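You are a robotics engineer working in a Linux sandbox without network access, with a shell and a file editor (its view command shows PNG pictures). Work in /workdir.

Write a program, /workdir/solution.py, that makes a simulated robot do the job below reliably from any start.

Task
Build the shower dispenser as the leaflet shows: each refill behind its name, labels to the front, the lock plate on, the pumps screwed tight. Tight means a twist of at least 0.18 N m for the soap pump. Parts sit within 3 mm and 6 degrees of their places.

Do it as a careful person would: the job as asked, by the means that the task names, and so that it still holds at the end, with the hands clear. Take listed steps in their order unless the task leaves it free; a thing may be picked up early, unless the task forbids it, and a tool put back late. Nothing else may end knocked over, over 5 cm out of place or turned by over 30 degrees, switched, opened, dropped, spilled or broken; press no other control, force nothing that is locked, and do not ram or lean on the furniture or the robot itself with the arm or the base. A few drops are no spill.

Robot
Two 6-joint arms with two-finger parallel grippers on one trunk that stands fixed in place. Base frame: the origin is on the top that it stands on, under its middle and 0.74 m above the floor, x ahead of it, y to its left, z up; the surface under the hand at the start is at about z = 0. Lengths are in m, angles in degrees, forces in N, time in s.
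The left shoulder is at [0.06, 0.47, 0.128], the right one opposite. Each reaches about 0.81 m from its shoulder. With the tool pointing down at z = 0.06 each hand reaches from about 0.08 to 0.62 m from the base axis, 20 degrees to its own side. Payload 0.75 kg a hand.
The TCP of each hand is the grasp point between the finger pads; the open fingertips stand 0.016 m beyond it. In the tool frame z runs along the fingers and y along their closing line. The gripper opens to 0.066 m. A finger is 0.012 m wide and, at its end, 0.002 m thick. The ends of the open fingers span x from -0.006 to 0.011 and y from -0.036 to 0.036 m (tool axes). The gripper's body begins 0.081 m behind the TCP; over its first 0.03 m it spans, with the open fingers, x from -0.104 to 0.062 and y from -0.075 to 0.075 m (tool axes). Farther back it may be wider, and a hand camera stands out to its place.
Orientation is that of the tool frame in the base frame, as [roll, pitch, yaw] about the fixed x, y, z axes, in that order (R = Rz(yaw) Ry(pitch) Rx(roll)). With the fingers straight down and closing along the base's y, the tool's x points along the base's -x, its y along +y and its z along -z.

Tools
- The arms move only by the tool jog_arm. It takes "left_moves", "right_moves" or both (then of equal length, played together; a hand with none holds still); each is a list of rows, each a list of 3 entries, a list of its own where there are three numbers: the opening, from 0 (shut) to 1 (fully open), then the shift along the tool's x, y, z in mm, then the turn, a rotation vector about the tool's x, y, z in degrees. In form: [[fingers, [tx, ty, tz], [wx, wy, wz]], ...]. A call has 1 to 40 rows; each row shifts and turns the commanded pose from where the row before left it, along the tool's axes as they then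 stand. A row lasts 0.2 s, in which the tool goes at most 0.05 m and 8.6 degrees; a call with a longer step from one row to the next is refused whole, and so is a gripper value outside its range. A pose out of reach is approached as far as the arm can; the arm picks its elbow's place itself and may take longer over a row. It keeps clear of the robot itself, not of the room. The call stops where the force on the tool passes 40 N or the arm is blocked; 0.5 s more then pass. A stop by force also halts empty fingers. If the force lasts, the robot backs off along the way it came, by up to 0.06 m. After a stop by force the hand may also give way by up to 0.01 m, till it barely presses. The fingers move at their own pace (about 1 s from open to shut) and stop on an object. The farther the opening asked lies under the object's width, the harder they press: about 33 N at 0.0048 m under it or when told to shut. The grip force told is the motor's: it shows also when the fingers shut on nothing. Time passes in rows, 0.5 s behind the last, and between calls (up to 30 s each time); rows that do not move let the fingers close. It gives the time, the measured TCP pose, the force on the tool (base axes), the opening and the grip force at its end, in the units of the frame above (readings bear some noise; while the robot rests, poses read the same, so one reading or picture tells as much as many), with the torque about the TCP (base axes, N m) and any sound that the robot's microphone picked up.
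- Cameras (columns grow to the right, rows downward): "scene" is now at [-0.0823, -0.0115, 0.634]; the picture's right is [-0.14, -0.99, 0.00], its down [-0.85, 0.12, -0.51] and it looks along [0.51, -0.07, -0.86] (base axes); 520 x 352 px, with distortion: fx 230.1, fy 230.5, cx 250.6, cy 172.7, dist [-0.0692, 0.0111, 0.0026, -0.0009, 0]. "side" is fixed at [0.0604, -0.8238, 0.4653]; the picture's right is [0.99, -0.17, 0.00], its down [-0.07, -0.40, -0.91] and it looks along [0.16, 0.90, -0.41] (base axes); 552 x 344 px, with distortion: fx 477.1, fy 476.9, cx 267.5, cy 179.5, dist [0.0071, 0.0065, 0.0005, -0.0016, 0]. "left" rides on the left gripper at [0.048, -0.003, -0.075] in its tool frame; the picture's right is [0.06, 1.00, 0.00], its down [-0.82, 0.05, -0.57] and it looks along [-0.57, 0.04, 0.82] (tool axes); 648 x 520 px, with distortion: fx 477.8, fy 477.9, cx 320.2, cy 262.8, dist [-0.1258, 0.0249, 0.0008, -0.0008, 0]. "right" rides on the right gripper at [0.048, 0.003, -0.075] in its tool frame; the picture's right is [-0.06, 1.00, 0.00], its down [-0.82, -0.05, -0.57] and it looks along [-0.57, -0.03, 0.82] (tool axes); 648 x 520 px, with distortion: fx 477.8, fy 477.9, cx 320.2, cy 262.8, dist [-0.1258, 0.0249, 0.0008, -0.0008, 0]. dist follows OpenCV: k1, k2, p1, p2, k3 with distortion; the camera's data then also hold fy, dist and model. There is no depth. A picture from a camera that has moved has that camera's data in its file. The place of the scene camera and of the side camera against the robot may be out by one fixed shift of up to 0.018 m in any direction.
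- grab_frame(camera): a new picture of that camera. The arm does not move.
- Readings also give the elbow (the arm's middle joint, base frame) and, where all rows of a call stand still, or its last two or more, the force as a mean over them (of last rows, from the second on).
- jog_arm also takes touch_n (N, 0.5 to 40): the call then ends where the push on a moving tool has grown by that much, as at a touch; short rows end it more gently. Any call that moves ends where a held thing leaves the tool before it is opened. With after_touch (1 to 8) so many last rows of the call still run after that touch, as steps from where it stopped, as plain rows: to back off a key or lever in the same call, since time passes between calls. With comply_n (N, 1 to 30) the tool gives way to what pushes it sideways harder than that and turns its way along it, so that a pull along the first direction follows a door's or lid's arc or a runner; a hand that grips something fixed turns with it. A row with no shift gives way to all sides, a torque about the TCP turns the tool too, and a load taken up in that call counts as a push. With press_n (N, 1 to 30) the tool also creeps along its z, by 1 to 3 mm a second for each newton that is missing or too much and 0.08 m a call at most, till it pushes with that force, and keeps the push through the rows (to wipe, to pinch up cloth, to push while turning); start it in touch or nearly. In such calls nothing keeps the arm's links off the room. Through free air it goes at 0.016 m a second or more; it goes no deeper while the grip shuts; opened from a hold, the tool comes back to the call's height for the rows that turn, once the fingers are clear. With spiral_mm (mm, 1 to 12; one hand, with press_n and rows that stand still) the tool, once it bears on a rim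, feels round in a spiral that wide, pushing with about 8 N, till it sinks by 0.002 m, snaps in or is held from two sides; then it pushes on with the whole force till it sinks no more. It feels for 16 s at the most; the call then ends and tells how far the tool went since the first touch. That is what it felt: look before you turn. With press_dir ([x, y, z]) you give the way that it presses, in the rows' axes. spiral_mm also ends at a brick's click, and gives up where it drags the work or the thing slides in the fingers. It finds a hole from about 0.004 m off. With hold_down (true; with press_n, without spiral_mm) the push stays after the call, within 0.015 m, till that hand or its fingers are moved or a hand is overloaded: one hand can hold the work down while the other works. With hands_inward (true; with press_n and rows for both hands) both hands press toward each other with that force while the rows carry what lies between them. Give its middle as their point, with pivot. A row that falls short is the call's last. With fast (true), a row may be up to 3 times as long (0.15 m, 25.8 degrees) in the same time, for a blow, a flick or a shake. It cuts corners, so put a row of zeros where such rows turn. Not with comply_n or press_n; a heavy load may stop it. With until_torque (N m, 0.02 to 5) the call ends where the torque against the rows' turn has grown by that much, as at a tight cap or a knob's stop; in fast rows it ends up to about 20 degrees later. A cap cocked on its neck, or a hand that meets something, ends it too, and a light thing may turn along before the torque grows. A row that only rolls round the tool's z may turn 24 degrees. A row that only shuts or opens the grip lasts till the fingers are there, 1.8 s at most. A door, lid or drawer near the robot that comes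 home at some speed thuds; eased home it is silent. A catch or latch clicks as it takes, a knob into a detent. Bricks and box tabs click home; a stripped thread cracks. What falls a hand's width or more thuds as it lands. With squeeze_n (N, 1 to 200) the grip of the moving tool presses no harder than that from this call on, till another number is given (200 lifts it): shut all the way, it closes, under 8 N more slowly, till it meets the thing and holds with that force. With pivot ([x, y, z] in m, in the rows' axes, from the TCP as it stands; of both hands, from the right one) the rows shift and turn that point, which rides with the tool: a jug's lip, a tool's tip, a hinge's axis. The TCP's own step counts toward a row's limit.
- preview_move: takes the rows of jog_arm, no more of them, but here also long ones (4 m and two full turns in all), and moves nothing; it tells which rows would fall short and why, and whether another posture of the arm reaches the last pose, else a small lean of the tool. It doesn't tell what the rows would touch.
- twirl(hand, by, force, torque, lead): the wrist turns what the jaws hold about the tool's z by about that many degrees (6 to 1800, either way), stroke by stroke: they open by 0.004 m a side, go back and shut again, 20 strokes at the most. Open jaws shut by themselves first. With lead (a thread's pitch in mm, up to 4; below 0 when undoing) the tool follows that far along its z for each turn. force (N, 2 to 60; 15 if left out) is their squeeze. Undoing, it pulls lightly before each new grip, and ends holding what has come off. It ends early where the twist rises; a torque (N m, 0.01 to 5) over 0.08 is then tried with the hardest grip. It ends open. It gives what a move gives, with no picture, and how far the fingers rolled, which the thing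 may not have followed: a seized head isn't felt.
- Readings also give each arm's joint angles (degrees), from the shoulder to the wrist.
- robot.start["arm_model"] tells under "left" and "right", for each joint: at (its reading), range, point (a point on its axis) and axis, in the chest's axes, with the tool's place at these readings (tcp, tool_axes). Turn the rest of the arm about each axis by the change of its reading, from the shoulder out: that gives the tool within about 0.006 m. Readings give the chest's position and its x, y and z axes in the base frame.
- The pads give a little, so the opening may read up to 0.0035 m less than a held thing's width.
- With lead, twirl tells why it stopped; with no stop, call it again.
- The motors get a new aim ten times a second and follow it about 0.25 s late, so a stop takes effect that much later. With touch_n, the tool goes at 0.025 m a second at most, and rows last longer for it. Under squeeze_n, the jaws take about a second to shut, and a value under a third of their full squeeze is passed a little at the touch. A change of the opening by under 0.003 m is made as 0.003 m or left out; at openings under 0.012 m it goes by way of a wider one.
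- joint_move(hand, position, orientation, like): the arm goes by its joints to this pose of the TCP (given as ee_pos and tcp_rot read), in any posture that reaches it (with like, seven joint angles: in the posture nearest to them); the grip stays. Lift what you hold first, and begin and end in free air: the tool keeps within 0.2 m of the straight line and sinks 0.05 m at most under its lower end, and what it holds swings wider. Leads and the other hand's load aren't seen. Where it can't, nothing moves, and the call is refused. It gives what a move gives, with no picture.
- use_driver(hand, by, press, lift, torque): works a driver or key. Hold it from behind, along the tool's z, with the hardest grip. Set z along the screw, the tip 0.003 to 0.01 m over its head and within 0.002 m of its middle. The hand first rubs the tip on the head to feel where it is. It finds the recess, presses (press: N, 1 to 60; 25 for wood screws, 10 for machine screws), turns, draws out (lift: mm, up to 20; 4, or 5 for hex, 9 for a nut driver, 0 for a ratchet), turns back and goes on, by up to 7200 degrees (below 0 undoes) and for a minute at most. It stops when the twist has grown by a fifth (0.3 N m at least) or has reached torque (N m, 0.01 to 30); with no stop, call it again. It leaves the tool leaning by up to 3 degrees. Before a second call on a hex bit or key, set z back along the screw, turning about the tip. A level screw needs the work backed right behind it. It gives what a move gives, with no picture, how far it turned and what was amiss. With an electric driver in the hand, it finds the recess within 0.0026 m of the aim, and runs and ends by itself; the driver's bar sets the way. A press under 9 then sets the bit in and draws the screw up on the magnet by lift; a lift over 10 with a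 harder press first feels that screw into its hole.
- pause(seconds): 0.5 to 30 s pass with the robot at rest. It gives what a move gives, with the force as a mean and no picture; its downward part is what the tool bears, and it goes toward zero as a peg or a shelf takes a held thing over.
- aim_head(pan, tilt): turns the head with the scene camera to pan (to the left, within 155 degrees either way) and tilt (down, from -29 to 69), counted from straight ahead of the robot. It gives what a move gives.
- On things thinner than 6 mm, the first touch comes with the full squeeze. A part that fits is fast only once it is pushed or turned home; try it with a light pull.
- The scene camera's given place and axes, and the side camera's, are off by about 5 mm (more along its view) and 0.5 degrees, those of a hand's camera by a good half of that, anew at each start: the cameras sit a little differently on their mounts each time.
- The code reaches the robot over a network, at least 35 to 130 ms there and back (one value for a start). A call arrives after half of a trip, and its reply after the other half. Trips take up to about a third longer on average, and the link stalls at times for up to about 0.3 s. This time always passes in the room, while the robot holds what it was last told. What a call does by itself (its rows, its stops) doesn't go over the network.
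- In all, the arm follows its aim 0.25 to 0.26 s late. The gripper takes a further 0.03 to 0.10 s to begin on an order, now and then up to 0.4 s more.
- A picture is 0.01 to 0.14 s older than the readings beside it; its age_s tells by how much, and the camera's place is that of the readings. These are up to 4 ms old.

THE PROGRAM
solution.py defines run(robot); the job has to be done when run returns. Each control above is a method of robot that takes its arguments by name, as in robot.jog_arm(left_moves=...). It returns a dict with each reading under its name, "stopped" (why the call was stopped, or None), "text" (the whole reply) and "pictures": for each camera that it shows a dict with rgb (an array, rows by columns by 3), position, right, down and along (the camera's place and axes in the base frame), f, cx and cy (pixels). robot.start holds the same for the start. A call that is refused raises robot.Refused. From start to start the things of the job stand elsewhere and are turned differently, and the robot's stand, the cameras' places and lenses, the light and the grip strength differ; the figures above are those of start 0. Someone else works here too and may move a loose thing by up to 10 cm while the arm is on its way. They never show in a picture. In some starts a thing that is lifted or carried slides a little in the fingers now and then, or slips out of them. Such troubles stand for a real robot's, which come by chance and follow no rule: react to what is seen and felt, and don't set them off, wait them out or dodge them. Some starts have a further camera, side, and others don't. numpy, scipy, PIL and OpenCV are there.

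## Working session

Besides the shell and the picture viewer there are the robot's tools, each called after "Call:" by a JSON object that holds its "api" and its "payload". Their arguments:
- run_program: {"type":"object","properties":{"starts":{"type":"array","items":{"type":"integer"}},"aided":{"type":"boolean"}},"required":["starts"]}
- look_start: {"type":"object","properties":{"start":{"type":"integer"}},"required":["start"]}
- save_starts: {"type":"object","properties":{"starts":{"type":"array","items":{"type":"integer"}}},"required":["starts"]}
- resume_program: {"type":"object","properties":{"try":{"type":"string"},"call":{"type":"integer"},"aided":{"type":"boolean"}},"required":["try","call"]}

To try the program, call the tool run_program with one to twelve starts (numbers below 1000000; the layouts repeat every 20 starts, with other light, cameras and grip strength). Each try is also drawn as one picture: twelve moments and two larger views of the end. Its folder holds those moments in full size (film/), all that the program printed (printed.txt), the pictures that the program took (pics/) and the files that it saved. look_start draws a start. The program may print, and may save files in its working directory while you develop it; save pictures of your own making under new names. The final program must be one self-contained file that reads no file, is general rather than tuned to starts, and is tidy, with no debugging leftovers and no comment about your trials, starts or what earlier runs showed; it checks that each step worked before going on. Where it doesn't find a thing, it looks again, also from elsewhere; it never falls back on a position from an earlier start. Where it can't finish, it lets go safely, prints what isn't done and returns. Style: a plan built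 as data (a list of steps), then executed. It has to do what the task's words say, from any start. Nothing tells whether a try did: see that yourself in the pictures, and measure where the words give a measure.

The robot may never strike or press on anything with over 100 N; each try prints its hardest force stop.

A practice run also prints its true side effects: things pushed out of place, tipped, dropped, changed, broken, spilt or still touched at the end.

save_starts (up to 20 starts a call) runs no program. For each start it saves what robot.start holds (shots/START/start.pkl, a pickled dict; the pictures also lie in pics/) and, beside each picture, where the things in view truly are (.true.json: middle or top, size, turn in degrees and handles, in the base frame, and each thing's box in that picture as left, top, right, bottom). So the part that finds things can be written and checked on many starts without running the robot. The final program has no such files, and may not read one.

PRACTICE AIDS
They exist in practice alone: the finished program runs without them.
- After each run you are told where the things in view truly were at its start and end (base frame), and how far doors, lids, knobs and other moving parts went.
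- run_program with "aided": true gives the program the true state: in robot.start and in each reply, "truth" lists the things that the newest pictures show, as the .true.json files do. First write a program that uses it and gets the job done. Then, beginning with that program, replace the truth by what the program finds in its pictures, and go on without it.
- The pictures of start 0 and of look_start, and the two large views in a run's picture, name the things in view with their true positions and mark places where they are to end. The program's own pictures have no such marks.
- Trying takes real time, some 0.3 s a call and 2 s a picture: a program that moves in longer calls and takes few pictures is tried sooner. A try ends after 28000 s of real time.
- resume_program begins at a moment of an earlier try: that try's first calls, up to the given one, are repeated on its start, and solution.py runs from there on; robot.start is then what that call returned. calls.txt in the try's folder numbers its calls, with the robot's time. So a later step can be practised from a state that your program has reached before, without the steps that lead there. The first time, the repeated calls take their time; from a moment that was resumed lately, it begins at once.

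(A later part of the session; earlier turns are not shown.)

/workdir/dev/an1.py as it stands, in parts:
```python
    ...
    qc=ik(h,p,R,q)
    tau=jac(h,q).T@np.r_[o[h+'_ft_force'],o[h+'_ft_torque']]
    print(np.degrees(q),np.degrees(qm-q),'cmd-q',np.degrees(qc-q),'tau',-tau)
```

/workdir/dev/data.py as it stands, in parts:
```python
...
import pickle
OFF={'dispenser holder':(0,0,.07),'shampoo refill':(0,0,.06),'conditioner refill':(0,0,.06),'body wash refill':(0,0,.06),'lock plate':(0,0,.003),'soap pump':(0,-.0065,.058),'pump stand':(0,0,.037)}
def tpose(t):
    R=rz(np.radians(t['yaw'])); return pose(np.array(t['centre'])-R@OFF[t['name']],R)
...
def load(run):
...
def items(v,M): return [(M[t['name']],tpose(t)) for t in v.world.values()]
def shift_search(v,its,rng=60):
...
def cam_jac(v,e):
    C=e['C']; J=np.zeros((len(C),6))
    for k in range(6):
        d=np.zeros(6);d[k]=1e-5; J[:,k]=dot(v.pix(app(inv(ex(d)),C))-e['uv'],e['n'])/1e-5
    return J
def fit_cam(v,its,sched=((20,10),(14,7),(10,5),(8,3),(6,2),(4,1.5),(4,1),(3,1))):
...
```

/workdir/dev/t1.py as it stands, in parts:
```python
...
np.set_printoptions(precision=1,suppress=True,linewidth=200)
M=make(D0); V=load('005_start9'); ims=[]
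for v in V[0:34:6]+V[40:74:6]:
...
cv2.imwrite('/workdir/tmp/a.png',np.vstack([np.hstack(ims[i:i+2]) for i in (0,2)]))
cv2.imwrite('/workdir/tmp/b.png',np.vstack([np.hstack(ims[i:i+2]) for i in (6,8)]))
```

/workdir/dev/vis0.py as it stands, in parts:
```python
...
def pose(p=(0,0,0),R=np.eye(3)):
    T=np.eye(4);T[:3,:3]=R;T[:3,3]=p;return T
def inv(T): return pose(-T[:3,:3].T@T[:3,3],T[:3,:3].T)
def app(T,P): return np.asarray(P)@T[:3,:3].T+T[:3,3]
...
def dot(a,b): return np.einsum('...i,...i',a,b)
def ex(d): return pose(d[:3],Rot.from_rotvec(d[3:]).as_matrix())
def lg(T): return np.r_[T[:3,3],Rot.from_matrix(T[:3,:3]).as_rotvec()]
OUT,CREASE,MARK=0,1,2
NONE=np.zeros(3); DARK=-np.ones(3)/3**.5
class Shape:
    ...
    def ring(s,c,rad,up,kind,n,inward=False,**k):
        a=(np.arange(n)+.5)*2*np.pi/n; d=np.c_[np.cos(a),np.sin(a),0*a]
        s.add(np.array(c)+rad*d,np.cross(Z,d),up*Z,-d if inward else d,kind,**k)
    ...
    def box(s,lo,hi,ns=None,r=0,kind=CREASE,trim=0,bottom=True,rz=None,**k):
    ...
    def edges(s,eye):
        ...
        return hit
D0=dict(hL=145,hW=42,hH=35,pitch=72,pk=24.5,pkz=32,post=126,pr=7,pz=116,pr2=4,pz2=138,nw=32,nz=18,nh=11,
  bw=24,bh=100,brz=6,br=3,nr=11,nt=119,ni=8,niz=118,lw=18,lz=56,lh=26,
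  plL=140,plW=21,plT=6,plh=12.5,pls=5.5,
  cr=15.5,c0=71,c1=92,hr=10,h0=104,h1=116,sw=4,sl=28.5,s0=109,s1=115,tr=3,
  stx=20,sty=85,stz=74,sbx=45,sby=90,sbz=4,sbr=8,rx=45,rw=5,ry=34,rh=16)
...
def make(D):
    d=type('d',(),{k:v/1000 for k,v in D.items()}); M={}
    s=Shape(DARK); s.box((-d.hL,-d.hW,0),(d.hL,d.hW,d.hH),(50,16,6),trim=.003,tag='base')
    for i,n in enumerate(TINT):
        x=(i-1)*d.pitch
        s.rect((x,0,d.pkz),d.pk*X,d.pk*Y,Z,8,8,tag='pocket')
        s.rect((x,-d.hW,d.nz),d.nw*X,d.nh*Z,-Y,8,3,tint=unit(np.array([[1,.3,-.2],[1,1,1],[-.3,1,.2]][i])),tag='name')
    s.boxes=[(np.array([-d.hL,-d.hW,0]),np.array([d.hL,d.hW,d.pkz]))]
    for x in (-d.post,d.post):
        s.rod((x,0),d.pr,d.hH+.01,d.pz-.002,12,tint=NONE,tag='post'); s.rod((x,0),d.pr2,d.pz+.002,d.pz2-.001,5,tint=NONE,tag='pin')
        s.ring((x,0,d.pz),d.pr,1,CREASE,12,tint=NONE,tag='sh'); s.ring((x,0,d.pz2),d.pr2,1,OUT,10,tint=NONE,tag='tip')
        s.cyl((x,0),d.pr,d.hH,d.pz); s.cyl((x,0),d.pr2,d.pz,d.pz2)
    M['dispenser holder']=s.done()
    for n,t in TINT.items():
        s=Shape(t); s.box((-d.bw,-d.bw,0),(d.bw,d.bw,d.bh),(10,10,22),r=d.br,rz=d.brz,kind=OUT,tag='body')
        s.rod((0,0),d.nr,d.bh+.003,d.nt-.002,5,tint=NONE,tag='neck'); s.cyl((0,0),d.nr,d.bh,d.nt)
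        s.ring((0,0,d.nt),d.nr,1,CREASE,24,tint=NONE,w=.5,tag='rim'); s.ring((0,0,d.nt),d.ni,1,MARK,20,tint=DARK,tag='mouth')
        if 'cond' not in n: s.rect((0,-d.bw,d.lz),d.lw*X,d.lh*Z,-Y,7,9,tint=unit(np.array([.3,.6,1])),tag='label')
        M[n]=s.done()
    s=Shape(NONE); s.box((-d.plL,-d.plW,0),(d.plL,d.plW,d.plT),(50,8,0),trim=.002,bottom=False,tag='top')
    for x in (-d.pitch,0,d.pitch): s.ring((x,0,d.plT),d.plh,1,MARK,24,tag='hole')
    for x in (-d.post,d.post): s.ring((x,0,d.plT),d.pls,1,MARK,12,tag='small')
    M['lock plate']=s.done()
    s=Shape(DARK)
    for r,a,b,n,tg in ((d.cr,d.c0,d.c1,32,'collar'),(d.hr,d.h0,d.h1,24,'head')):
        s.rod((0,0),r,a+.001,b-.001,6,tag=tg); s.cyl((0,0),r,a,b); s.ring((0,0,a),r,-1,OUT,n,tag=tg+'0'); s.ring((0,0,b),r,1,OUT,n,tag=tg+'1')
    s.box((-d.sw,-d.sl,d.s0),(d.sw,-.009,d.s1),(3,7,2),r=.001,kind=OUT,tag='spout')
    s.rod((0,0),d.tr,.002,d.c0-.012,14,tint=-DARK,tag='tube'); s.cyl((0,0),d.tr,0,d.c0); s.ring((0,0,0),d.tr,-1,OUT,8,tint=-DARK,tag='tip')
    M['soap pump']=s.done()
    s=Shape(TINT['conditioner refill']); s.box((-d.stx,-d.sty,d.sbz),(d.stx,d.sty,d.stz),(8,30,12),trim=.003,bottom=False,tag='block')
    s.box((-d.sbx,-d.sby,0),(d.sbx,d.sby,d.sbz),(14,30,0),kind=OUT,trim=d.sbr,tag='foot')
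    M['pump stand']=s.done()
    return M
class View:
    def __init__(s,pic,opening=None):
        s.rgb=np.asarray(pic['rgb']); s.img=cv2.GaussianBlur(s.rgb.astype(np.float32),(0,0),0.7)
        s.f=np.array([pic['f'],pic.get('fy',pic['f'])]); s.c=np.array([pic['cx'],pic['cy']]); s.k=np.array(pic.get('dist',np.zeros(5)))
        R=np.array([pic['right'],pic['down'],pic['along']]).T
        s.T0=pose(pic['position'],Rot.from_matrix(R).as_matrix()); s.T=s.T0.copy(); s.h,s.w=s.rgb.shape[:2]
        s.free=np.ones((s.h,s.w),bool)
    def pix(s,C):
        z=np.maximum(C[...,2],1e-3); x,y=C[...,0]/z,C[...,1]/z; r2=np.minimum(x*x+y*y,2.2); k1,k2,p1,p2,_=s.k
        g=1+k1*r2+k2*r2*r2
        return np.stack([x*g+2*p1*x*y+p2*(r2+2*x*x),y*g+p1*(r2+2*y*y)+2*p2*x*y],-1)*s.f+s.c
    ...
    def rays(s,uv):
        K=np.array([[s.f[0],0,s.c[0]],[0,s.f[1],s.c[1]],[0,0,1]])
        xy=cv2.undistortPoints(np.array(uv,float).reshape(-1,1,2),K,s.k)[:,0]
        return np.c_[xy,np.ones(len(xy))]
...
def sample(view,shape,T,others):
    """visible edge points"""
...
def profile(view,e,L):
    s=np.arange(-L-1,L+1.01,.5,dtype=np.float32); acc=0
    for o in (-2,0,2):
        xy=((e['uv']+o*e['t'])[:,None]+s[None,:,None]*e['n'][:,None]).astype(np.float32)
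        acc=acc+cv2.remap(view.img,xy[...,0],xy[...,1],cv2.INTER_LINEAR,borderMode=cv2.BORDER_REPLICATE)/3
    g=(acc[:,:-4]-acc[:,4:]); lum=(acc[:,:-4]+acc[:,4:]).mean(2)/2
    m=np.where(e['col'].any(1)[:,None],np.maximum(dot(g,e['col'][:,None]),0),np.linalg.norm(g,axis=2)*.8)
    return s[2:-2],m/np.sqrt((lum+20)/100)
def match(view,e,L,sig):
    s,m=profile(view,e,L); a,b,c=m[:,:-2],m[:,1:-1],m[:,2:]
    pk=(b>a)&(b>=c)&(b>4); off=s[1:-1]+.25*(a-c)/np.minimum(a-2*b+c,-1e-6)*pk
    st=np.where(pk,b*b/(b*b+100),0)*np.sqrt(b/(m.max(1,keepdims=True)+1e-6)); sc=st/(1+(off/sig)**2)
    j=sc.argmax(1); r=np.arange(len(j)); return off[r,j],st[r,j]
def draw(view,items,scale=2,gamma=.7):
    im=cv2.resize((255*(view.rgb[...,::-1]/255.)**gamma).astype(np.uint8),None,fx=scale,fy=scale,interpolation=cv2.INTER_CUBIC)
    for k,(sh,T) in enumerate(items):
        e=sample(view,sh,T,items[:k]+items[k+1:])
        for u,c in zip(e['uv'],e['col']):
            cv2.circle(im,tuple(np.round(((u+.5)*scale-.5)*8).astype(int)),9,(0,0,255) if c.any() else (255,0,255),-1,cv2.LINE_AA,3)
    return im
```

View /workdir/tmp/a.png

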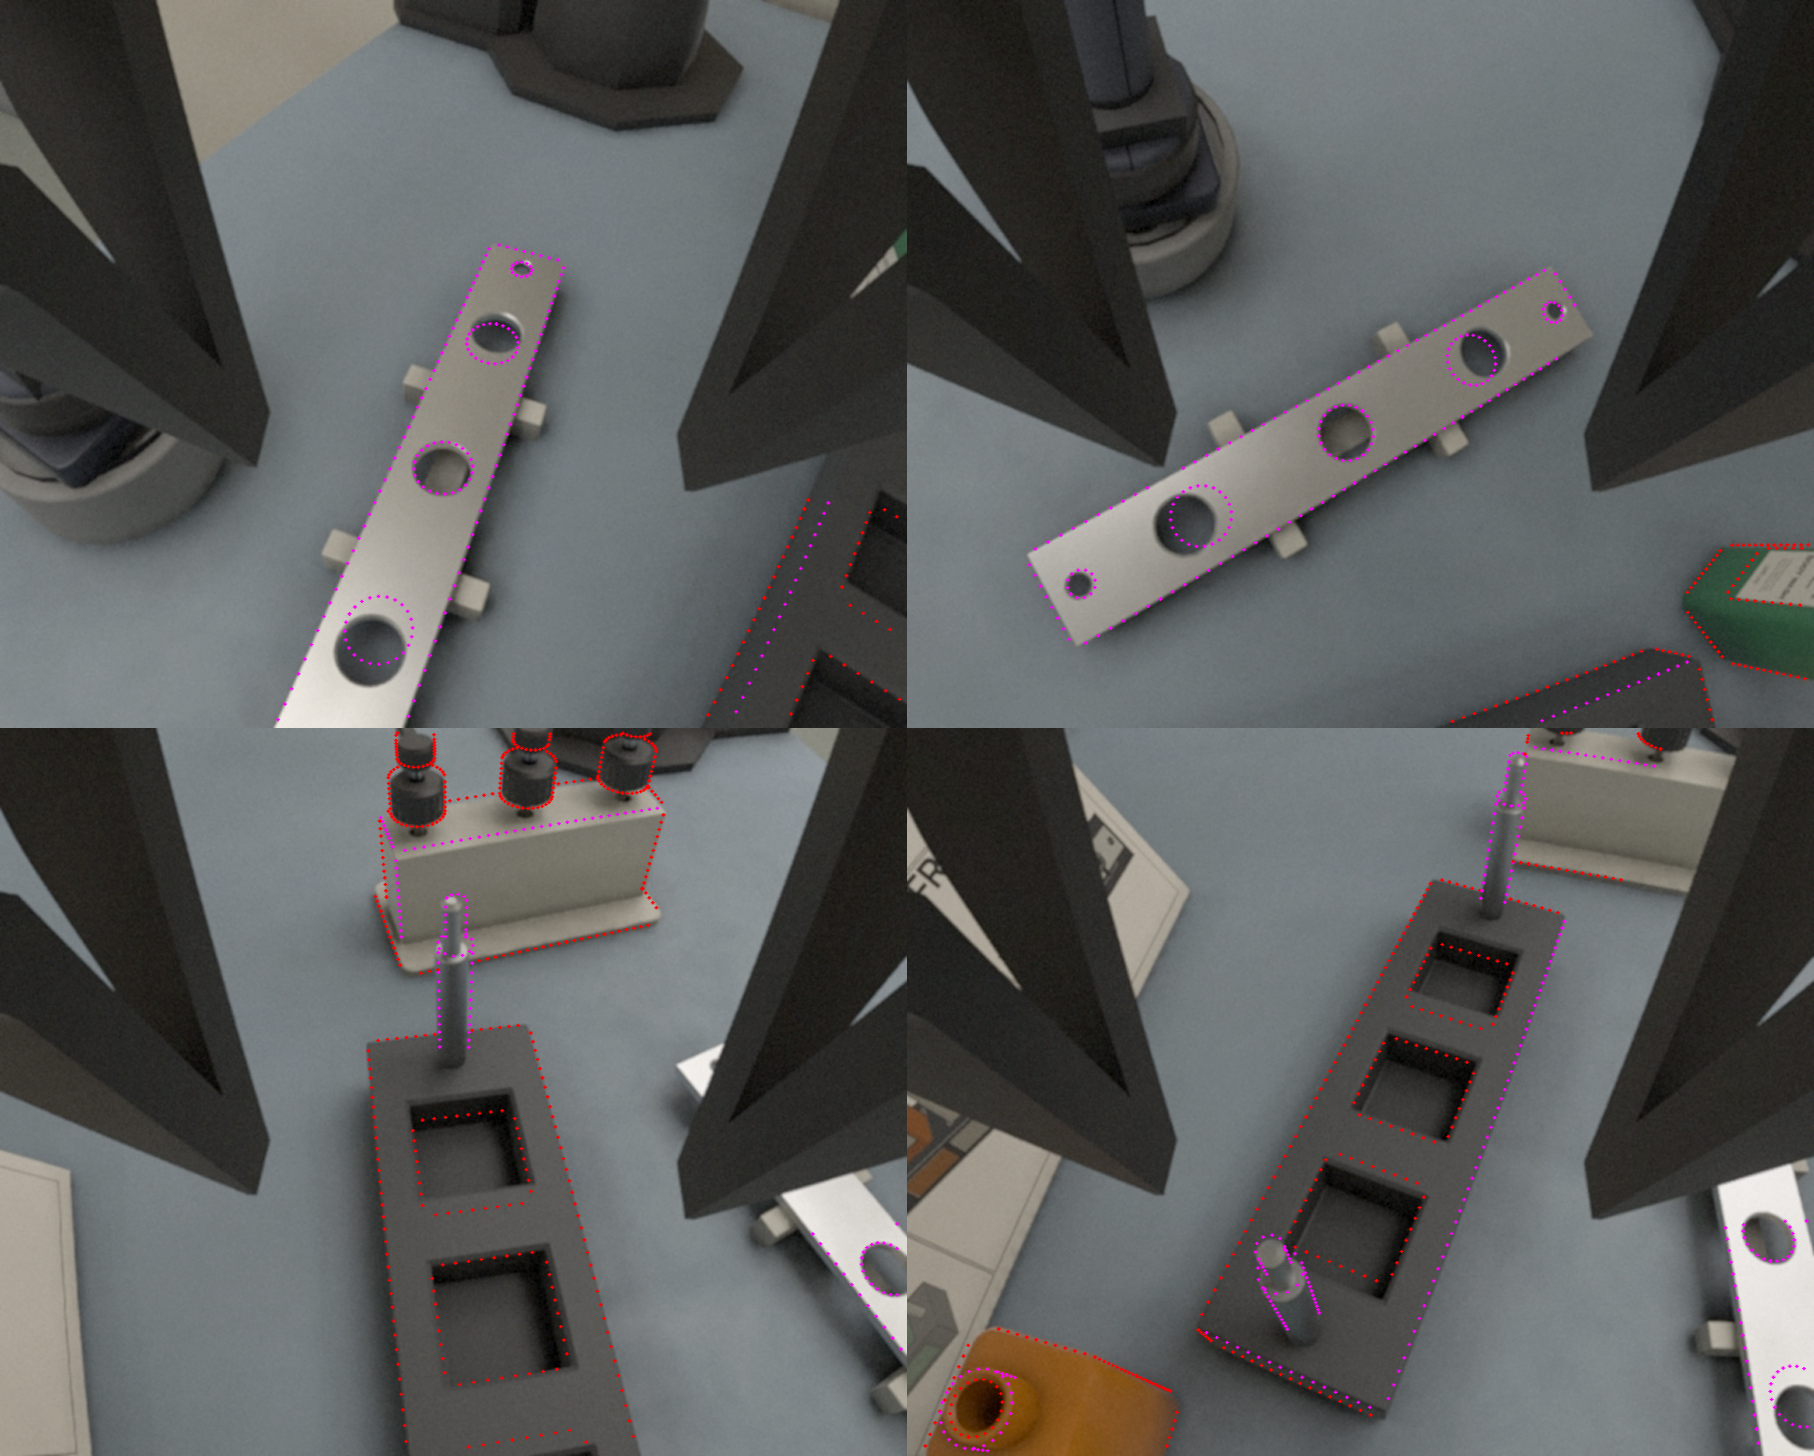

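```bash
cd /workdir/dev; cat > ba.py <<'EOF'
from data import *
import sys
np.set_printoptions(precision=2,suppress=True,linewidth=200)
D=dict(D0); D.update(pitch=78,pr=6,pr2=3.5,pz=112,pls=4.5,nw=34)
runs=['005_start2','005_start9','005_start15']
V=[];OB={}
M=make(D)
for r in runs:
    vs=[v for v in load(r) if v.op>0.06 and not (r=='005_start2' and v.idx<29) and v.tool[2,3]>0.0]
    vs=[v for v in vs if abs(v.tool[1,3])<0.45]
    last=vs[-1].world
    for k,t in last.items(): OB[r,k]=[t['name'],tpose(t),tpose(t)]
    for v in vs:
        its=[(M[n],T) for (rr,k),(n,T,_) in OB.items() if rr==r]; s=shift_search(v,its)
        if s is None: continue
        sh,c=s; a,b=v.rays([c,c+sh]); v.T=v.T@pose(R=Rot.align_vectors([a],[b])[0].as_matrix())
        g,t=fit_cam(v,its)
        if g>80 and g>0.3*t: V.append(v)
print(len(V),'views')
keys=[k for k in D if k not in('hL','rx','rw','ry','rh','tr')]; ok=list(OB); nv,no,nd=len(V),len(ok),len(keys)
for it,(L,sig) in enumerate([(14,6),(12,5),(10,4),(8,3),(6,2),(5,1.5),(4,1.2),(4,1),(3,1),(3,.8),(3,.8),(3,.8)]):
    M=make(D); MD={}
    for k in keys:
        d=dict(D); d[k]+=0.01; m=make(d)
        for n in M:
            if np.abs(m[n].p-M[n].p).max()+np.abs(m[n].r-M[n].r).max()>0: MD.setdefault(n,[]).append((keys.index(k),m[n]))
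    N=6*nv+6*no+nd; H=np.zeros((N,N)); g=np.zeros(N); res={}
    for vi,v in enumerate(V):
        names=[k for k in ok if k[0]==v.run]; its=[(M[OB[k][0]],OB[k][1]) for k in names]
        W=np.diag(1/np.r_[[.015]*3,[.08]*3]**2); H[6*vi:6*vi+6,6*vi:6*vi+6]+=W; g[6*vi:6*vi+6]-=W@lg(inv(v.T0)@v.T)
        for k,(sh,T) in enumerate(its):
            e=sample(v,sh,T,its[:k]+its[k+1:])
            if len(e['i'])<5: continue
            off,st=match(v,e,L,sig); w=e['w']*st/(1+(off/sig)**2)/sig**2
            A=inv(v.T)@T; J=[cam_jac(v,e)]; cols=list(range(6*vi,6*vi+6)); oi=6*nv+6*ok.index(names[k])
            for j in range(6):
                d=np.zeros(6);d[j]=1e-5; J.append(dot(v.pix(app(A@ex(d),e['P']))-e['uv'],e['n'])[:,None]/1e-5); cols.append(oi+j)
            eye=inv(A)[:3,3]; n=OB[names[k]][0]
            for j,m in MD[n]:
                J.append(dot(v.pix(app(A,m.edges(eye)[0][e['i']]))-e['uv'],e['n'])[:,None]/.01); cols.append(6*nv+6*no+j)
            J=np.hstack(J); H[np.ix_(cols,cols)]+=J.T@(J*w[:,None]); g[cols]+=J.T@(w*off)
            for tg,o,s in zip(sh.tags[e['i']],off,st): res.setdefault((n,tg),[]).append((o,s))
    for i,k in enumerate(ok):
        n,T,T0=OB[k]; s=np.array([.0005,.0005,.00003,1e-4,1e-4,.005])
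        if n=='soap pump': s=np.array([.003,.003,.0005,.04,.04,.02])
        sl=slice(6*nv+6*i,6*nv+6*i+6); H[sl,sl]+=np.diag(1/s**2); g[sl]-=lg(inv(T0)@T)/s**2
    H[-nd:,-nd:]+=np.eye(nd)/1.5**2
    d=np.linalg.solve(H,g)
    for i,v in enumerate(V): v.T=v.T@ex(d[6*i:6*i+6])
    for i,k in enumerate(ok): OB[k][1]=OB[k][1]@ex(d[6*nv+6*i:6*nv+6*i+6])
    for i,k in enumerate(keys): D[k]+=d[-nd+i]
    print(it,np.abs(d[-nd:]).max())
print({k:round(float(x),2) for k,x in D.items()})
for k,r in res.items():
    r=np.array(r); gd=r[:,1]>.3; print(k,len(r),'strong %.2f'%gd.mean(),'inl %.2f'%(gd&(abs(r[:,0])<1)).mean(),'med %.2f'%np.median(abs(r[gd,0])),'bias %.2f'%np.median(r[gd,0]))
for k in ok: d=lg(inv(OB[k][2])@OB[k][1]); print(k,d[:3]*1000,np.degrees(d[3:]))
pickle.dump((D,OB,[dict(run=v.run,idx=v.idx,hand=v.hand,q=v.q,tool=v.tool,T=v.T,T0=v.T0,H=H[6*i:6*i+6,6*i:6*i+6],F=v.last[v.hand+'_ft_force']) for i,v in enumerate(V)]),open('ba.pkl','wb'))
M=make(D); ims=[]
for v in [V[i] for i in (3,12,25,44,50,58,130,160)]:
    ims.append(draw(v,[(M[n],T) for (rr,k),(n,T,_) in OB.items() if rr==v.run],1.5)[::-1,::-1])
cv2.imwrite('/workdir/tmp/a.png',np.vstack([np.hstack(ims[i:i+2]) for i in (0,2)]))
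cv2.imwrite('/workdir/tmp/b.png',np.vstack([np.hstack(ims[i:i+2]) for i in (4,6)]))
EOF
time python3 ba.py
```

```text
192 views
0 5.1935058828058445
1 2.0658617104326336
2 0.8646738713618035
3 0.4963487120137452
4 0.27336152763092064
5 0.29182884170501555
6 0.21216921662669427
7 0.14269579412720465
8 0.12147715039182305
9 0.10173802694377933
10 0.0781569984356582
11 0.07284799001123049
{'hL': 145.0, 'hW': 42.06, 'hH': 35.61, 'pitch': 80.17, 'pk': 24.54, 'pkz': 34.27, 'post': 128.26, 'pr': 6.93, 'pz': 109.61, 'pr2': 3.97, 'pz2': 134.05, 'nw': 35.29, 'nz': 17.05, 'nh': 13.28, 'bw': 23.64, 'bh': 92.12, 'brz': 5.94, 'br': -2.61, 'nr': 10.34, 'nt': 114.7, 'ni': 7.08, 'niz': 118.0, 'lw': 16.74, 'lz': 59.62, 'lh': 25.53, 'plL': 140.38, 'plW': 21.0, 'plT': 1.63, 'plh': 12.64, 'pls': 4.65, 'cr': 15.27, 'c0': 70.49, 'c1': 87.77, 'hr': 10.14, 'h0': 100.45, 'h1': 110.25, 'sw': 4.17, 'sl': 28.7, 's0': 104.29, 's1': 110.39, 'tr': 3.0, 'stx': 21.91, 'sty': 85.12, 'stz': 68.84, 'sbx': 44.69, 'sby': 90.19, 'sbz': 3.33, 'sbr': 7.99, 'rx': 45.0, 'rw': 5.0, 'ry': 34.0, 'rh': 16.0}
('dispenser holder', np.str_('base')) 16963 strong 0.84 inl 0.74 med 0.21 bias -0.02
('dispenser holder', np.str_('pocket')) 10014 strong 0.98 inl 0.94 med 0.14 bias 0.00
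('dispenser holder', np.str_('post')) 3803 strong 0.84 inl 0.76 med 0.30 bias -0.05
('dispenser holder', np.str_('pin')) 1374 strong 0.87 inl 0.75 med 0.32 bias -0.04
('dispenser holder', np.str_('sh')) 1505 strong 0.94 inl 0.80 med 0.43 bias 0.06
('dispenser holder', np.str_('tip')) 666 strong 0.90 inl 0.54 med 0.81 bias 0.22
('lock plate', np.str_('top')) 7942 strong 1.00 inl 0.99 med 0.17 bias -0.01
('lock plate', np.str_('hole')) 5397 strong 0.99 inl 0.88 med 0.39 bias -0.06
('lock plate', np.str_('small')) 1410 strong 1.00 inl 0.86 med 0.48 bias -0.14
('soap pump', np.str_('collar')) 1081 strong 0.99 inl 0.96 med 0.15 bias -0.01
('soap pump', np.str_('collar0')) 1558 strong 0.98 inl 0.94 med 0.23 bias -0.05
('soap pump', np.str_('collar1')) 840 strong 0.94 inl 0.92 med 0.18 bias 0.05
('soap pump', np.str_('head')) 802 strong 0.98 inl 0.88 med 0.29 bias 0.08
('soap pump', np.str_('head0')) 890 strong 0.61 inl 0.38 med 0.65 bias -0.36
('pump stand', np.str_('block')) 3652 strong 0.77 inl 0.71 med 0.26 bias -0.09
('pump stand', np.str_('foot')) 2854 strong 0.99 inl 0.89 med 0.36 bias -0.07
('soap pump', np.str_('head1')) 873 strong 0.88 inl 0.85 med 0.26 bias 0.03
('soap pump', np.str_('spout')) 1254 strong 0.94 inl 0.88 med 0.17 bias 0.01
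('dispenser holder', np.str_('name')) 1227 strong 0.99 inl 0.97 med 0.15 bias -0.00
('shampoo refill', np.str_('body')) 3881 strong 0.97 inl 0.90 med 0.19 bias 0.01
('shampoo refill', np.str_('label')) 398 strong 0.99 inl 0.96 med 0.27 bias 0.03
('body wash refill', np.str_('body')) 3673 strong 0.89 inl 0.74 med 0.39 bias -0.23
('shampoo refill', np.str_('neck')) 426 strong 0.93 inl 0.75 med 0.54 bias -0.34
('shampoo refill', np.str_('rim')) 977 strong 0.93 inl 0.71 med 0.50 bias 0.13
('shampoo refill', np.str_('mouth')) 838 strong 0.99 inl 0.96 med 0.44 bias -0.25
('conditioner refill', np.str_('body')) 2456 strong 0.98 inl 0.90 med 0.29 bias 0.20
('conditioner refill', np.str_('neck')) 231 strong 0.81 inl 0.66 med 0.53 bias 0.33
('conditioner refill', np.str_('rim')) 506 strong 0.84 inl 0.37 med 1.12 bias 0.32
('body wash refill', np.str_('neck')) 354 strong 0.94 inl 0.73 med 0.58 bias -0.46
('conditioner refill', np.str_('mouth')) 418 strong 1.00 inl 0.96 med 0.28 bias -0.07
('body wash refill', np.str_('rim')) 775 strong 0.92 inl 0.69 med 0.56 bias 0.10
('body wash refill', np.str_('mouth')) 634 strong 1.00 inl 0.94 med 0.43 bias -0.27
('body wash refill', np.str_('label')) 321 strong 1.00 inl 0.98 med 0.28 bias 0.03
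('005_start2', 'dispenser holder') [ 0.34  0.47 -0.07] [ 0.    0.01 -0.54]
('005_start2', 'shampoo refill') [-0.2  -0.33  0.01] [ 0.   -0.   -0.13]
('005_start2', 'conditioner refill') [-0.53  0.12  0.03] [ 0.   -0.   -0.36]
('005_start2', 'body wash refill') [-0.59 -0.56 -0.05] [ 0.   -0.   -0.07]
('005_start2', 'lock plate') [ 0.14  0.08 -0.02] [ 0.    0.   -0.38]
('005_start2', 'soap pump3') [-0.3   0.93 -0.25] [ 1.44  0.46 -0.56]
('005_start2', 'soap pump4') [ 1.13  1.18 -0.14] [ 1.45 -1.05  0.39]
('005_start2', 'soap pump6') [1.03 0.95 0.16] [ 1.44 -0.86  0.56]
('005_start2', 'pump stand') [ 0.84 -0.22  0.11] [0.  0.  0.5]
('005_start9', 'dispenser holder') [ 0.15 -0.31 -0.07] [-0.   -0.02  0.37]
('005_start9', 'shampoo refill') [ 0.26 -0.52 -0.02] [-0.   -0.   -0.32]
('005_start9', 'conditioner refill') [-0.04 -0.05  0.02] [ 0.   -0.   -0.81]
('005_start9', 'body wash refill') [-0.43  0.01 -0.05] [-0.    0.    0.06]
('005_start9', 'lock plate') [ 0.35 -0.94  0.01] [0.   0.   0.25]
('005_start9', 'soap pump3') [-1.56  1.07 -0.03] [ 1.57  0.72 -0.47]
('005_start9', 'soap pump4') [0.42 1.12 0.06] [ 1.59 -0.94 -0.36]
('005_start9', 'soap pump6') [0.58 1.22 0.23] [ 1.71 -0.79 -0.15]
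('005_start9', 'pump stand') [0.52 0.24 0.11] [ 0.    0.   -0.29]
('005_start15', 'dispenser holder') [ 0.1  -0.17 -0.09] [ 0.   -0.02  0.18]
('005_start15', 'shampoo refill') [-1.01  0.01 -0.02] [ 0.   -0.   -0.16]
('005_start15', 'conditioner refill') [-0.17  0.37  0.01] [-0.    0.   -0.34]
('005_start15', 'body wash refill') [-0.16  0.32 -0.03] [-0.    0.    0.31]
('005_start15', 'lock plate') [ 0.62 -0.22  0.01] [0.   0.01 0.16]
('005_start15', 'soap pump3') [-0.86  1.1   0.07] [ 1.45  0.87 -0.09]
('005_start15', 'soap pump5') [ 0.58  1.31 -0.09] [ 1.54 -0.97  0.02]
('005_start15', 'pump stand') [ 1.19 -0.37  0.11] [0.   0.   0.11]
real	1m59.016s
user	1m55.486s
sys	0m1.250s
```

```bash
cd /workdir/dev; sed -i 's/^D=dict(D0); D.update.*/D=dict(D0); D.update(hH=40,pitch=80,pkz=38.5,post=128,pr=7,pz=114,pr2=4,pz2=138,nw=35,nz=21,nh=13,bw=23.7,bh=99,br=3,nr=10.4,nt=119,ni=7.1,lw=17,lz=64,lh=25.5,plh=12.6,pls=4.65,cr=15.3,c0=75,c1=92,h0=105,h1=114.6,s0=108.6,s1=114.8,stx=22,stz=73.5,sbz=6)/' ba.py; sed -i "s/'hL','rx'/'hL','plT','niz','rx'/" ba.py; time python3 ba.py | grep -v "^('005"
```

```text
192 views
0 2.3124222405255486
1 0.9549941797119612
2 0.23894218343061258
3 0.22926785780380776
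4 0.3362222076179568
5 0.30785256447160986
6 0.2781231096104962
7 0.22183569780795834
8 0.21225860435584673
9 0.2247198004733065
10 0.23455087634357738
11 0.23500865941243873
{'hL': 145.0, 'hW': 41.93, 'hH': 38.46, 'pitch': 80.26, 'pk': 24.56, 'pkz': 36.88, 'post': 128.35, 'pr': 6.94, 'pz': 112.53, 'pr2': 3.98, 'pz2': 136.32, 'nw': 35.34, 'nz': 18.67, 'nh': 13.43, 'bw': 23.82, 'bh': 97.46, 'brz': 6.52, 'br': 1.53, 'nr': 10.41, 'nt': 117.54, 'ni': 7.1, 'niz': 118.0, 'lw': 16.8, 'lz': 62.65, 'lh': 25.63, 'plL': 140.34, 'plW': 20.99, 'plT': 6.0, 'plh': 12.7, 'pls': 4.73, 'cr': 15.29, 'c0': 73.98, 'c1': 91.24, 'hr': 10.15, 'h0': 104.0, 'h1': 113.77, 'sw': 4.18, 'sl': 28.73, 's0': 107.76, 's1': 113.86, 'tr': 3.0, 'stx': 21.95, 'sty': 85.27, 'stz': 72.27, 'sbx': 44.31, 'sby': 89.94, 'sbz': 8.29, 'sbr': 7.99, 'rx': 45.0, 'rw': 5.0, 'ry': 34.0, 'rh': 16.0}
('dispenser holder', np.str_('base')) 16965 strong 0.85 inl 0.74 med 0.29 bias 0.02
('dispenser holder', np.str_('pocket')) 10002 strong 0.99 inl 0.95 med 0.16 bias -0.00
('dispenser holder', np.str_('post')) 3807 strong 0.84 inl 0.76 med 0.33 bias -0.05
('dispenser holder', np.str_('pin')) 1376 strong 0.87 inl 0.75 med 0.35 bias -0.07
('dispenser holder', np.str_('sh')) 1504 strong 0.94 inl 0.77 med 0.47 bias 0.01
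('dispenser holder', np.str_('tip')) 671 strong 0.87 inl 0.43 med 1.01 bias 0.24
('lock plate', np.str_('top')) 7947 strong 1.00 inl 0.98 med 0.16 bias 0.02
('lock plate', np.str_('hole')) 5385 strong 0.99 inl 0.84 med 0.37 bias -0.00
('lock plate', np.str_('small')) 1411 strong 1.00 inl 0.78 med 0.54 bias -0.06
('soap pump', np.str_('collar')) 1082 strong 0.99 inl 0.96 med 0.16 bias -0.01
('soap pump', np.str_('collar0')) 1557 strong 0.99 inl 0.94 med 0.24 bias -0.04
('soap pump', np.str_('collar1')) 844 strong 0.94 inl 0.92 med 0.18 bias 0.04
('soap pump', np.str_('head')) 807 strong 0.98 inl 0.88 med 0.31 bias 0.08
('soap pump', np.str_('head0')) 889 strong 0.61 inl 0.38 med 0.64 bias -0.40
('pump stand', np.str_('block')) 3634 strong 0.77 inl 0.69 med 0.28 bias -0.08
('pump stand', np.str_('foot')) 2845 strong 0.81 inl 0.64 med 0.43 bias -0.04
('soap pump', np.str_('head1')) 876 strong 0.88 inl 0.84 med 0.27 bias 0.02
('soap pump', np.str_('spout')) 1256 strong 0.94 inl 0.88 med 0.17 bias 0.01
('dispenser holder', np.str_('name')) 1244 strong 0.99 inl 0.93 med 0.23 bias -0.02
('shampoo refill', np.str_('body')) 3887 strong 0.97 inl 0.95 med 0.18 bias -0.01
('shampoo refill', np.str_('label')) 402 strong 0.99 inl 0.98 med 0.23 bias 0.04
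('body wash refill', np.str_('body')) 3657 strong 0.89 inl 0.76 med 0.34 bias -0.24
('shampoo refill', np.str_('neck')) 426 strong 0.93 inl 0.74 med 0.64 bias -0.47
('shampoo refill', np.str_('rim')) 976 strong 0.94 inl 0.74 med 0.49 bias 0.11
('shampoo refill', np.str_('mouth')) 835 strong 1.00 inl 0.96 med 0.43 bias -0.24
('conditioner refill', np.str_('body')) 2430 strong 0.99 inl 0.93 med 0.28 bias 0.21
('conditioner refill', np.str_('neck')) 229 strong 0.86 inl 0.77 med 0.47 bias 0.37
('conditioner refill', np.str_('rim')) 506 strong 0.84 inl 0.40 med 1.03 bias 0.33
('body wash refill', np.str_('neck')) 354 strong 0.95 inl 0.70 med 0.63 bias -0.53
('conditioner refill', np.str_('mouth')) 418 strong 1.00 inl 0.99 med 0.29 bias -0.08
('body wash refill', np.str_('rim')) 776 strong 0.92 inl 0.67 med 0.62 bias 0.20
('body wash refill', np.str_('mouth')) 633 strong 1.00 inl 0.96 med 0.45 bias -0.31
('body wash refill', np.str_('label')) 321 strong 1.00 inl 0.99 med 0.26 bias 0.03
real	1m56.694s
user	1m53.722s
sys	0m1.058s
```

View /workdir/tmp/a.png

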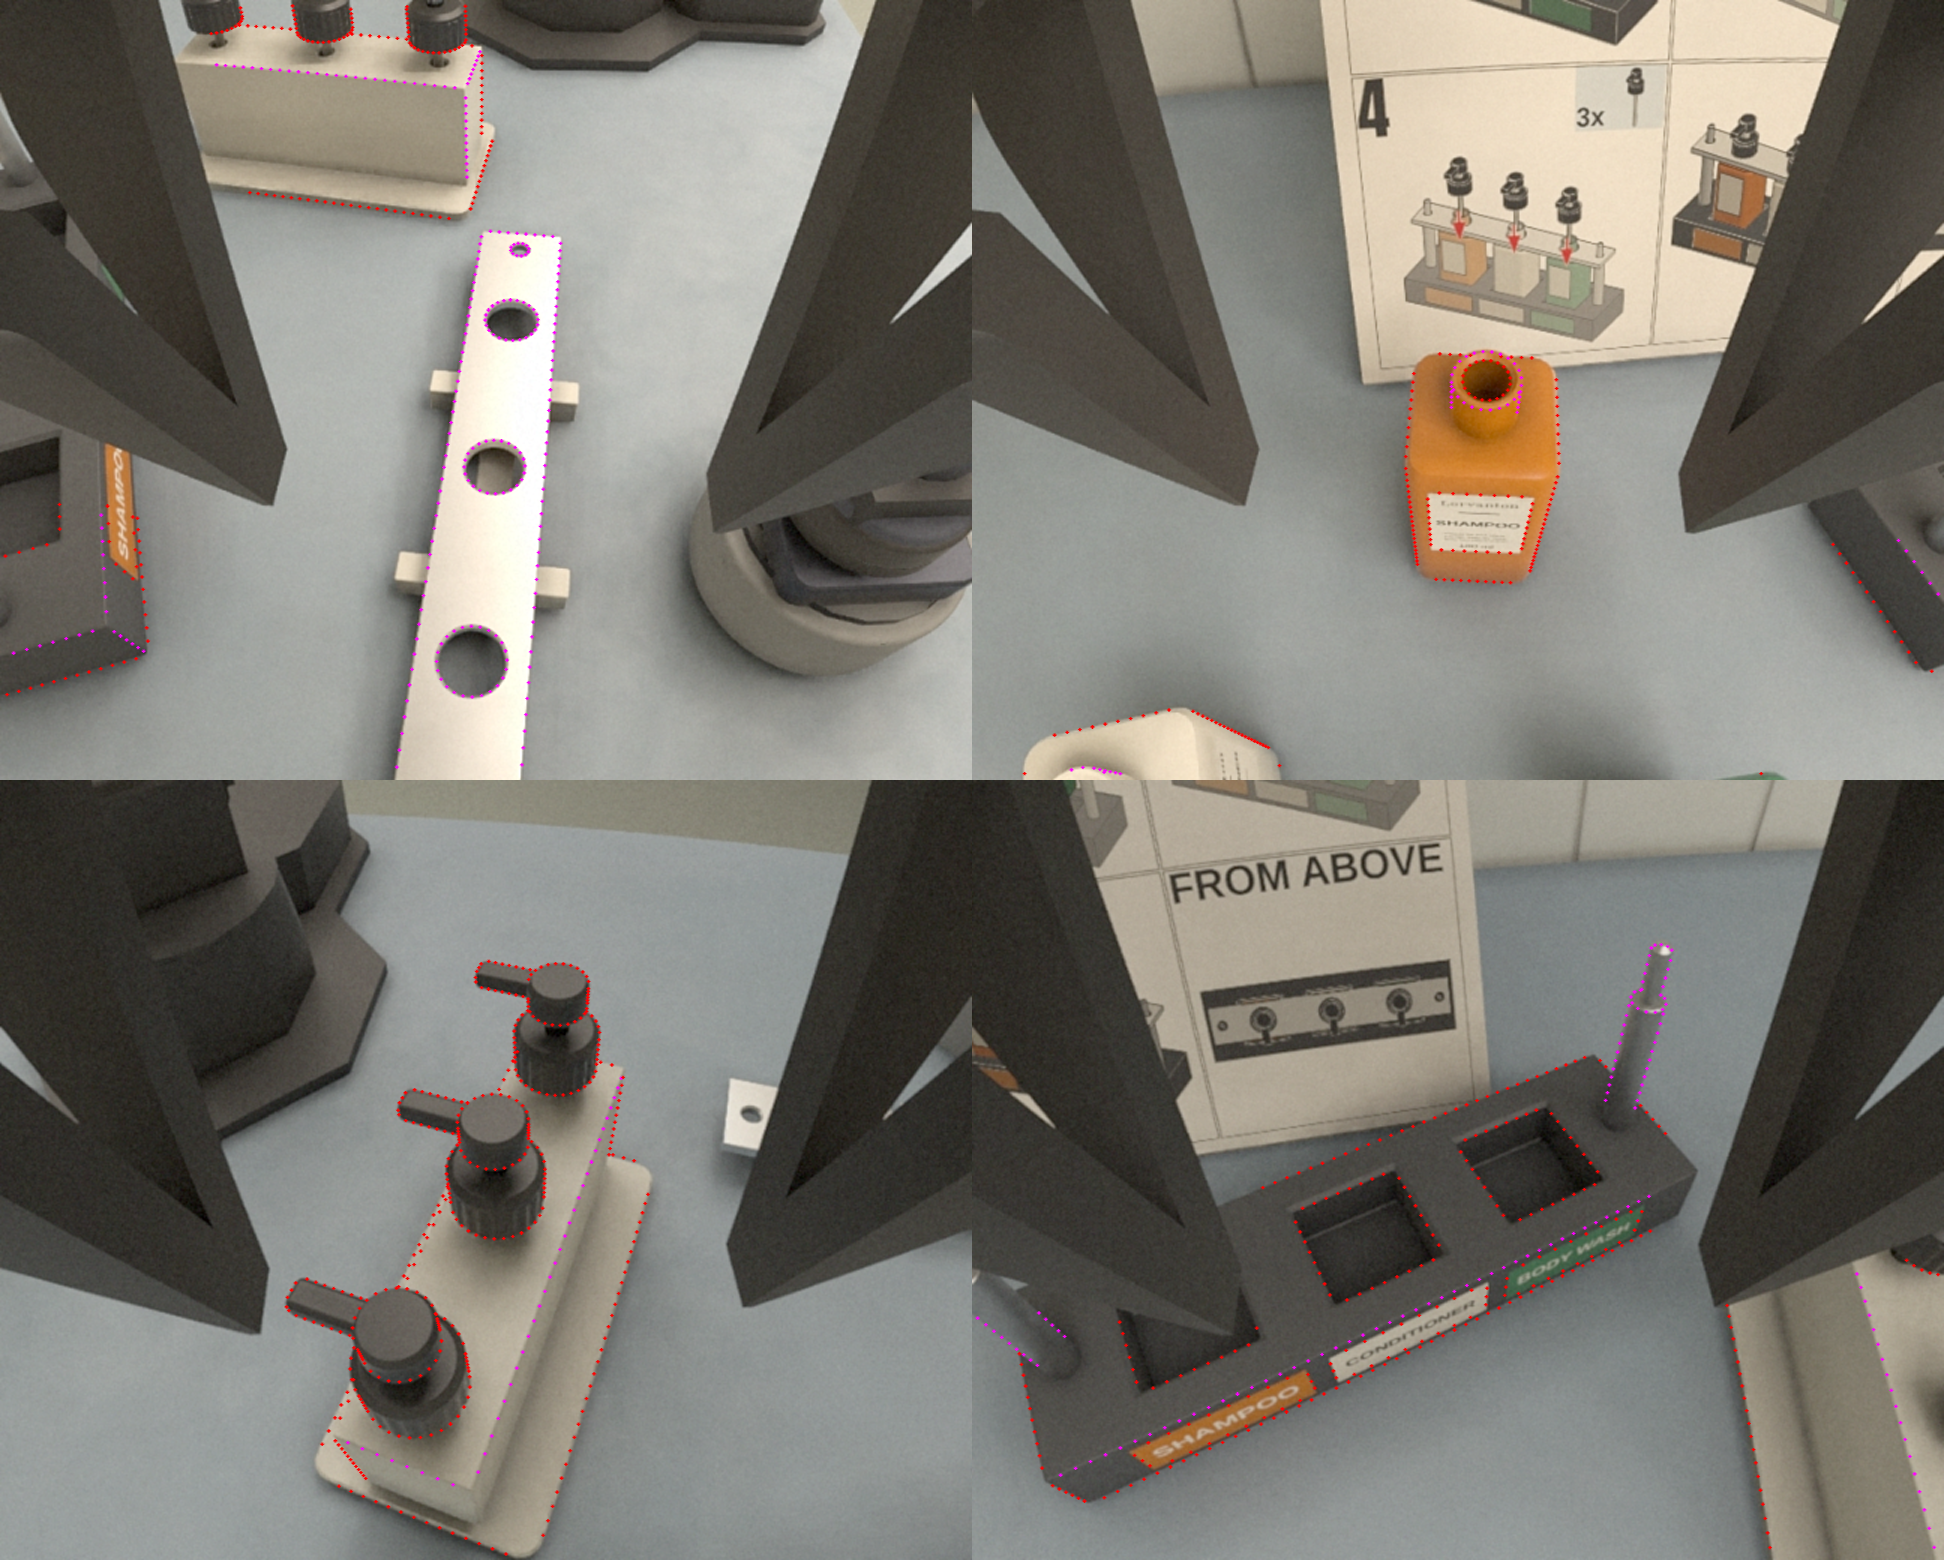

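```bash
cd /workdir/dev; python3 - <<'EOF'
s=open('vis0.py').read()
s=s.replace("s.box((-d.hL,-d.hW,0),(d.hL","s.box((-d.hL,-d.hW,d.hB),(d.hL").replace("D0=dict(","D0=dict(hB=4,sb0=1,b0=0.5,plhz=6,nrz=119,")
s=s.replace("s.box((-d.sbx,-d.sby,0)","s.box((-d.sbx,-d.sby,d.sb0)").replace("s.ring((x,0,d.plT),d.plh","s.ring((x,0,d.plhz),d.plh").replace("s.ring((x,0,d.plT),d.pls","s.ring((x,0,d.plhz),d.pls")
s=s.replace("s.box((-d.bw,-d.bw,0)","s.box((-d.bw,-d.bw,d.b0)").replace("s.ring((0,0,d.nt),d.ni,","s.ring((0,0,d.niz),d.ni,").replace("s.ring((0,0,d.nt),d.nr,1,CREASE,24,tint=NONE,w=.5","s.ring((0,0,d.nrz),d.nr,1,OUT,24,tint=NONE,w=.5")
s=s.replace("s.img=cv2.GaussianBlur(s.rgb.astype(np.float32),(0,0),0.7)","s.img=cv2.GaussianBlur(s.rgb.astype(np.float32),(0,0),0.7); s.lin=cv2.GaussianBlur((s.rgb.astype(np.float32)/255)**2.2,(0,0),.7)")
s=s.replace("cv2.remap(view.img,","cv2.remap(view.lin,")
s=s.replace("""    g=(acc[:,:-4]-acc[:,4:]); lum=(acc[:,:-4]+acc[:,4:]).mean(2)/2
""","""    gl=np.linalg.norm(acc[:,:-4]-acc[:,4:],axis=2); acc=255*acc**(1/2.2)
    g=(acc[:,:-4]-acc[:,4:]); lum=(acc[:,:-4]+acc[:,4:]).mean(2)/2
""").replace("return s[2:-2],m/np.sqrt((lum+20)/100)","return s[2:-2],m/np.sqrt((lum+20)/100),gl")
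s=s.replace("s,m=profile(view,e,L); a,b,c","s,m,gl=profile(view,e,L); a,b,c")
s=s.replace("r=np.arange(len(j)); return off[r,j],st[r,j]","""r=np.arange(len(j)); k=np.clip(j[:,None]+1+np.arange(-3,4),0,len(s)-1); G=gl[r[:,None],k]; i=np.clip(G[:,1:-1].argmax(1)+1,1,5)
    a,b,c=G[r,i-1],G[r,i],G[r,i+1]; fine=s[k[r,i]]+np.clip(.25*(a-c)/np.minimum(a-2*b+c,-1e-9),-.3,.3)
    return np.where((b>=a)&(b>=c),fine,off[r,j]),st[r,j]""")
open('vis0.py','w').write(s)
EOF
sed -i "s/'hL','plT','niz','rx'/'pitch','plT','nt','rx'/; s/hH=40,/hH=40,niz=118.5,nrz=118.5,/" ba.py; time python3 ba.py | grep -v "^('005"
```

```text
192 views
0 5.962399169137699
1 0.5257296950140268
2 0.18496279819196812
3 0.24755873438786735
4 0.41405932910218674
5 0.31722784616997396
6 0.18898597233104455
7 0.18011029450436128
8 0.09609779214763112
9 0.14385822474049514
10 0.06080805064181112
11 0.060422784463648405
{'hB': 2.94, 'sb0': 7.4, 'b0': -0.74, 'plhz': 5.93, 'nrz': 118.91, 'hL': 144.72, 'hW': 41.96, 'hH': 39.74, 'pitch': 80.0, 'pk': 24.67, 'pkz': 38.2, 'post': 127.94, 'pr': 6.94, 'pz': 113.39, 'pr2': 4.0, 'pz2': 136.9, 'nw': 34.96, 'nz': 20.75, 'nh': 12.82, 'bw': 23.89, 'bh': 99.56, 'brz': 6.73, 'br': 4.02, 'nr': 10.37, 'nt': 119.0, 'ni': 7.29, 'niz': 118.03, 'lw': 16.56, 'lz': 63.59, 'lh': 25.1, 'plL': 139.82, 'plW': 20.71, 'plT': 6.0, 'plh': 13.0, 'pls': 5.0, 'cr': 15.42, 'c0': 75.29, 'c1': 92.66, 'hr': 10.34, 'h0': 105.25, 'h1': 114.88, 'sw': 4.28, 'sl': 28.72, 's0': 108.87, 's1': 115.17, 'tr': 3.0, 'stx': 21.75, 'sty': 84.77, 'stz': 73.97, 'sbx': 44.96, 'sby': 90.14, 'sbz': 7.04, 'sbr': 8.0, 'rx': 45.0, 'rw': 5.0, 'ry': 34.0, 'rh': 16.0}
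('dispenser holder', np.str_('base')) 16950 strong 0.84 inl 0.74 med 0.16 bias -0.01
('dispenser holder', np.str_('pocket')) 10015 strong 0.99 inl 0.94 med 0.17 bias 0.01
('dispenser holder', np.str_('post')) 3806 strong 0.84 inl 0.77 med 0.19 bias 0.02
('dispenser holder', np.str_('pin')) 1375 strong 0.87 inl 0.78 med 0.24 bias -0.01
('dispenser holder', np.str_('sh')) 1502 strong 0.95 inl 0.81 med 0.35 bias -0.06
('dispenser holder', np.str_('tip')) 671 strong 0.87 inl 0.46 med 0.92 bias 0.20
('lock plate', np.str_('top')) 7955 strong 1.00 inl 0.98 med 0.12 bias -0.02
('lock plate', np.str_('hole')) 5383 strong 0.99 inl 0.83 med 0.34 bias 0.02
('lock plate', np.str_('small')) 1411 strong 1.00 inl 0.80 med 0.51 bias -0.03
('soap pump', np.str_('collar')) 1082 strong 0.98 inl 0.96 med 0.10 bias 0.07
('soap pump', np.str_('collar0')) 1557 strong 0.98 inl 0.94 med 0.19 bias -0.05
('soap pump', np.str_('collar1')) 831 strong 0.95 inl 0.93 med 0.11 bias 0.01
('soap pump', np.str_('head')) 799 strong 0.99 inl 0.82 med 0.27 bias 0.13
('soap pump', np.str_('head0')) 888 strong 0.59 inl 0.38 med 0.48 bias -0.17
('pump stand', np.str_('block')) 3631 strong 0.76 inl 0.72 med 0.18 bias -0.01
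('pump stand', np.str_('foot')) 2847 strong 0.99 inl 0.97 med 0.15 bias 0.01
('soap pump', np.str_('head1')) 866 strong 0.89 inl 0.85 med 0.23 bias -0.01
('soap pump', np.str_('spout')) 1252 strong 0.94 inl 0.88 med 0.14 bias 0.02
('dispenser holder', np.str_('name')) 1228 strong 1.00 inl 0.96 med 0.14 bias -0.02
('shampoo refill', np.str_('body')) 3874 strong 0.97 inl 0.93 med 0.19 bias 0.03
('shampoo refill', np.str_('label')) 401 strong 0.99 inl 0.99 med 0.21 bias 0.01
('body wash refill', np.str_('body')) 3653 strong 0.89 inl 0.75 med 0.30 bias -0.11
('shampoo refill', np.str_('neck')) 425 strong 0.94 inl 0.79 med 0.41 bias -0.04
('shampoo refill', np.str_('rim')) 476 strong 0.92 inl 0.84 med 0.28 bias 0.00
('shampoo refill', np.str_('mouth')) 838 strong 1.00 inl 0.97 med 0.37 bias -0.25
('conditioner refill', np.str_('body')) 2412 strong 0.99 inl 0.94 med 0.18 bias 0.03
('conditioner refill', np.str_('neck')) 224 strong 0.87 inl 0.79 med 0.49 bias 0.42
('conditioner refill', np.str_('rim')) 267 strong 0.84 inl 0.79 med 0.29 bias 0.12
('conditioner refill', np.str_('mouth')) 418 strong 1.00 inl 1.00 med 0.28 bias 0.05
('body wash refill', np.str_('neck')) 346 strong 0.97 inl 0.77 med 0.44 bias -0.26
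('body wash refill', np.str_('rim')) 392 strong 0.90 inl 0.78 med 0.37 bias -0.12
('body wash refill', np.str_('mouth')) 636 strong 1.00 inl 0.94 med 0.38 bias -0.25
('body wash refill', np.str_('label')) 322 strong 1.00 inl 1.00 med 0.25 bias 0.03
real	1m57.740s
user	1m55.831s
sys	0m1.938s
```

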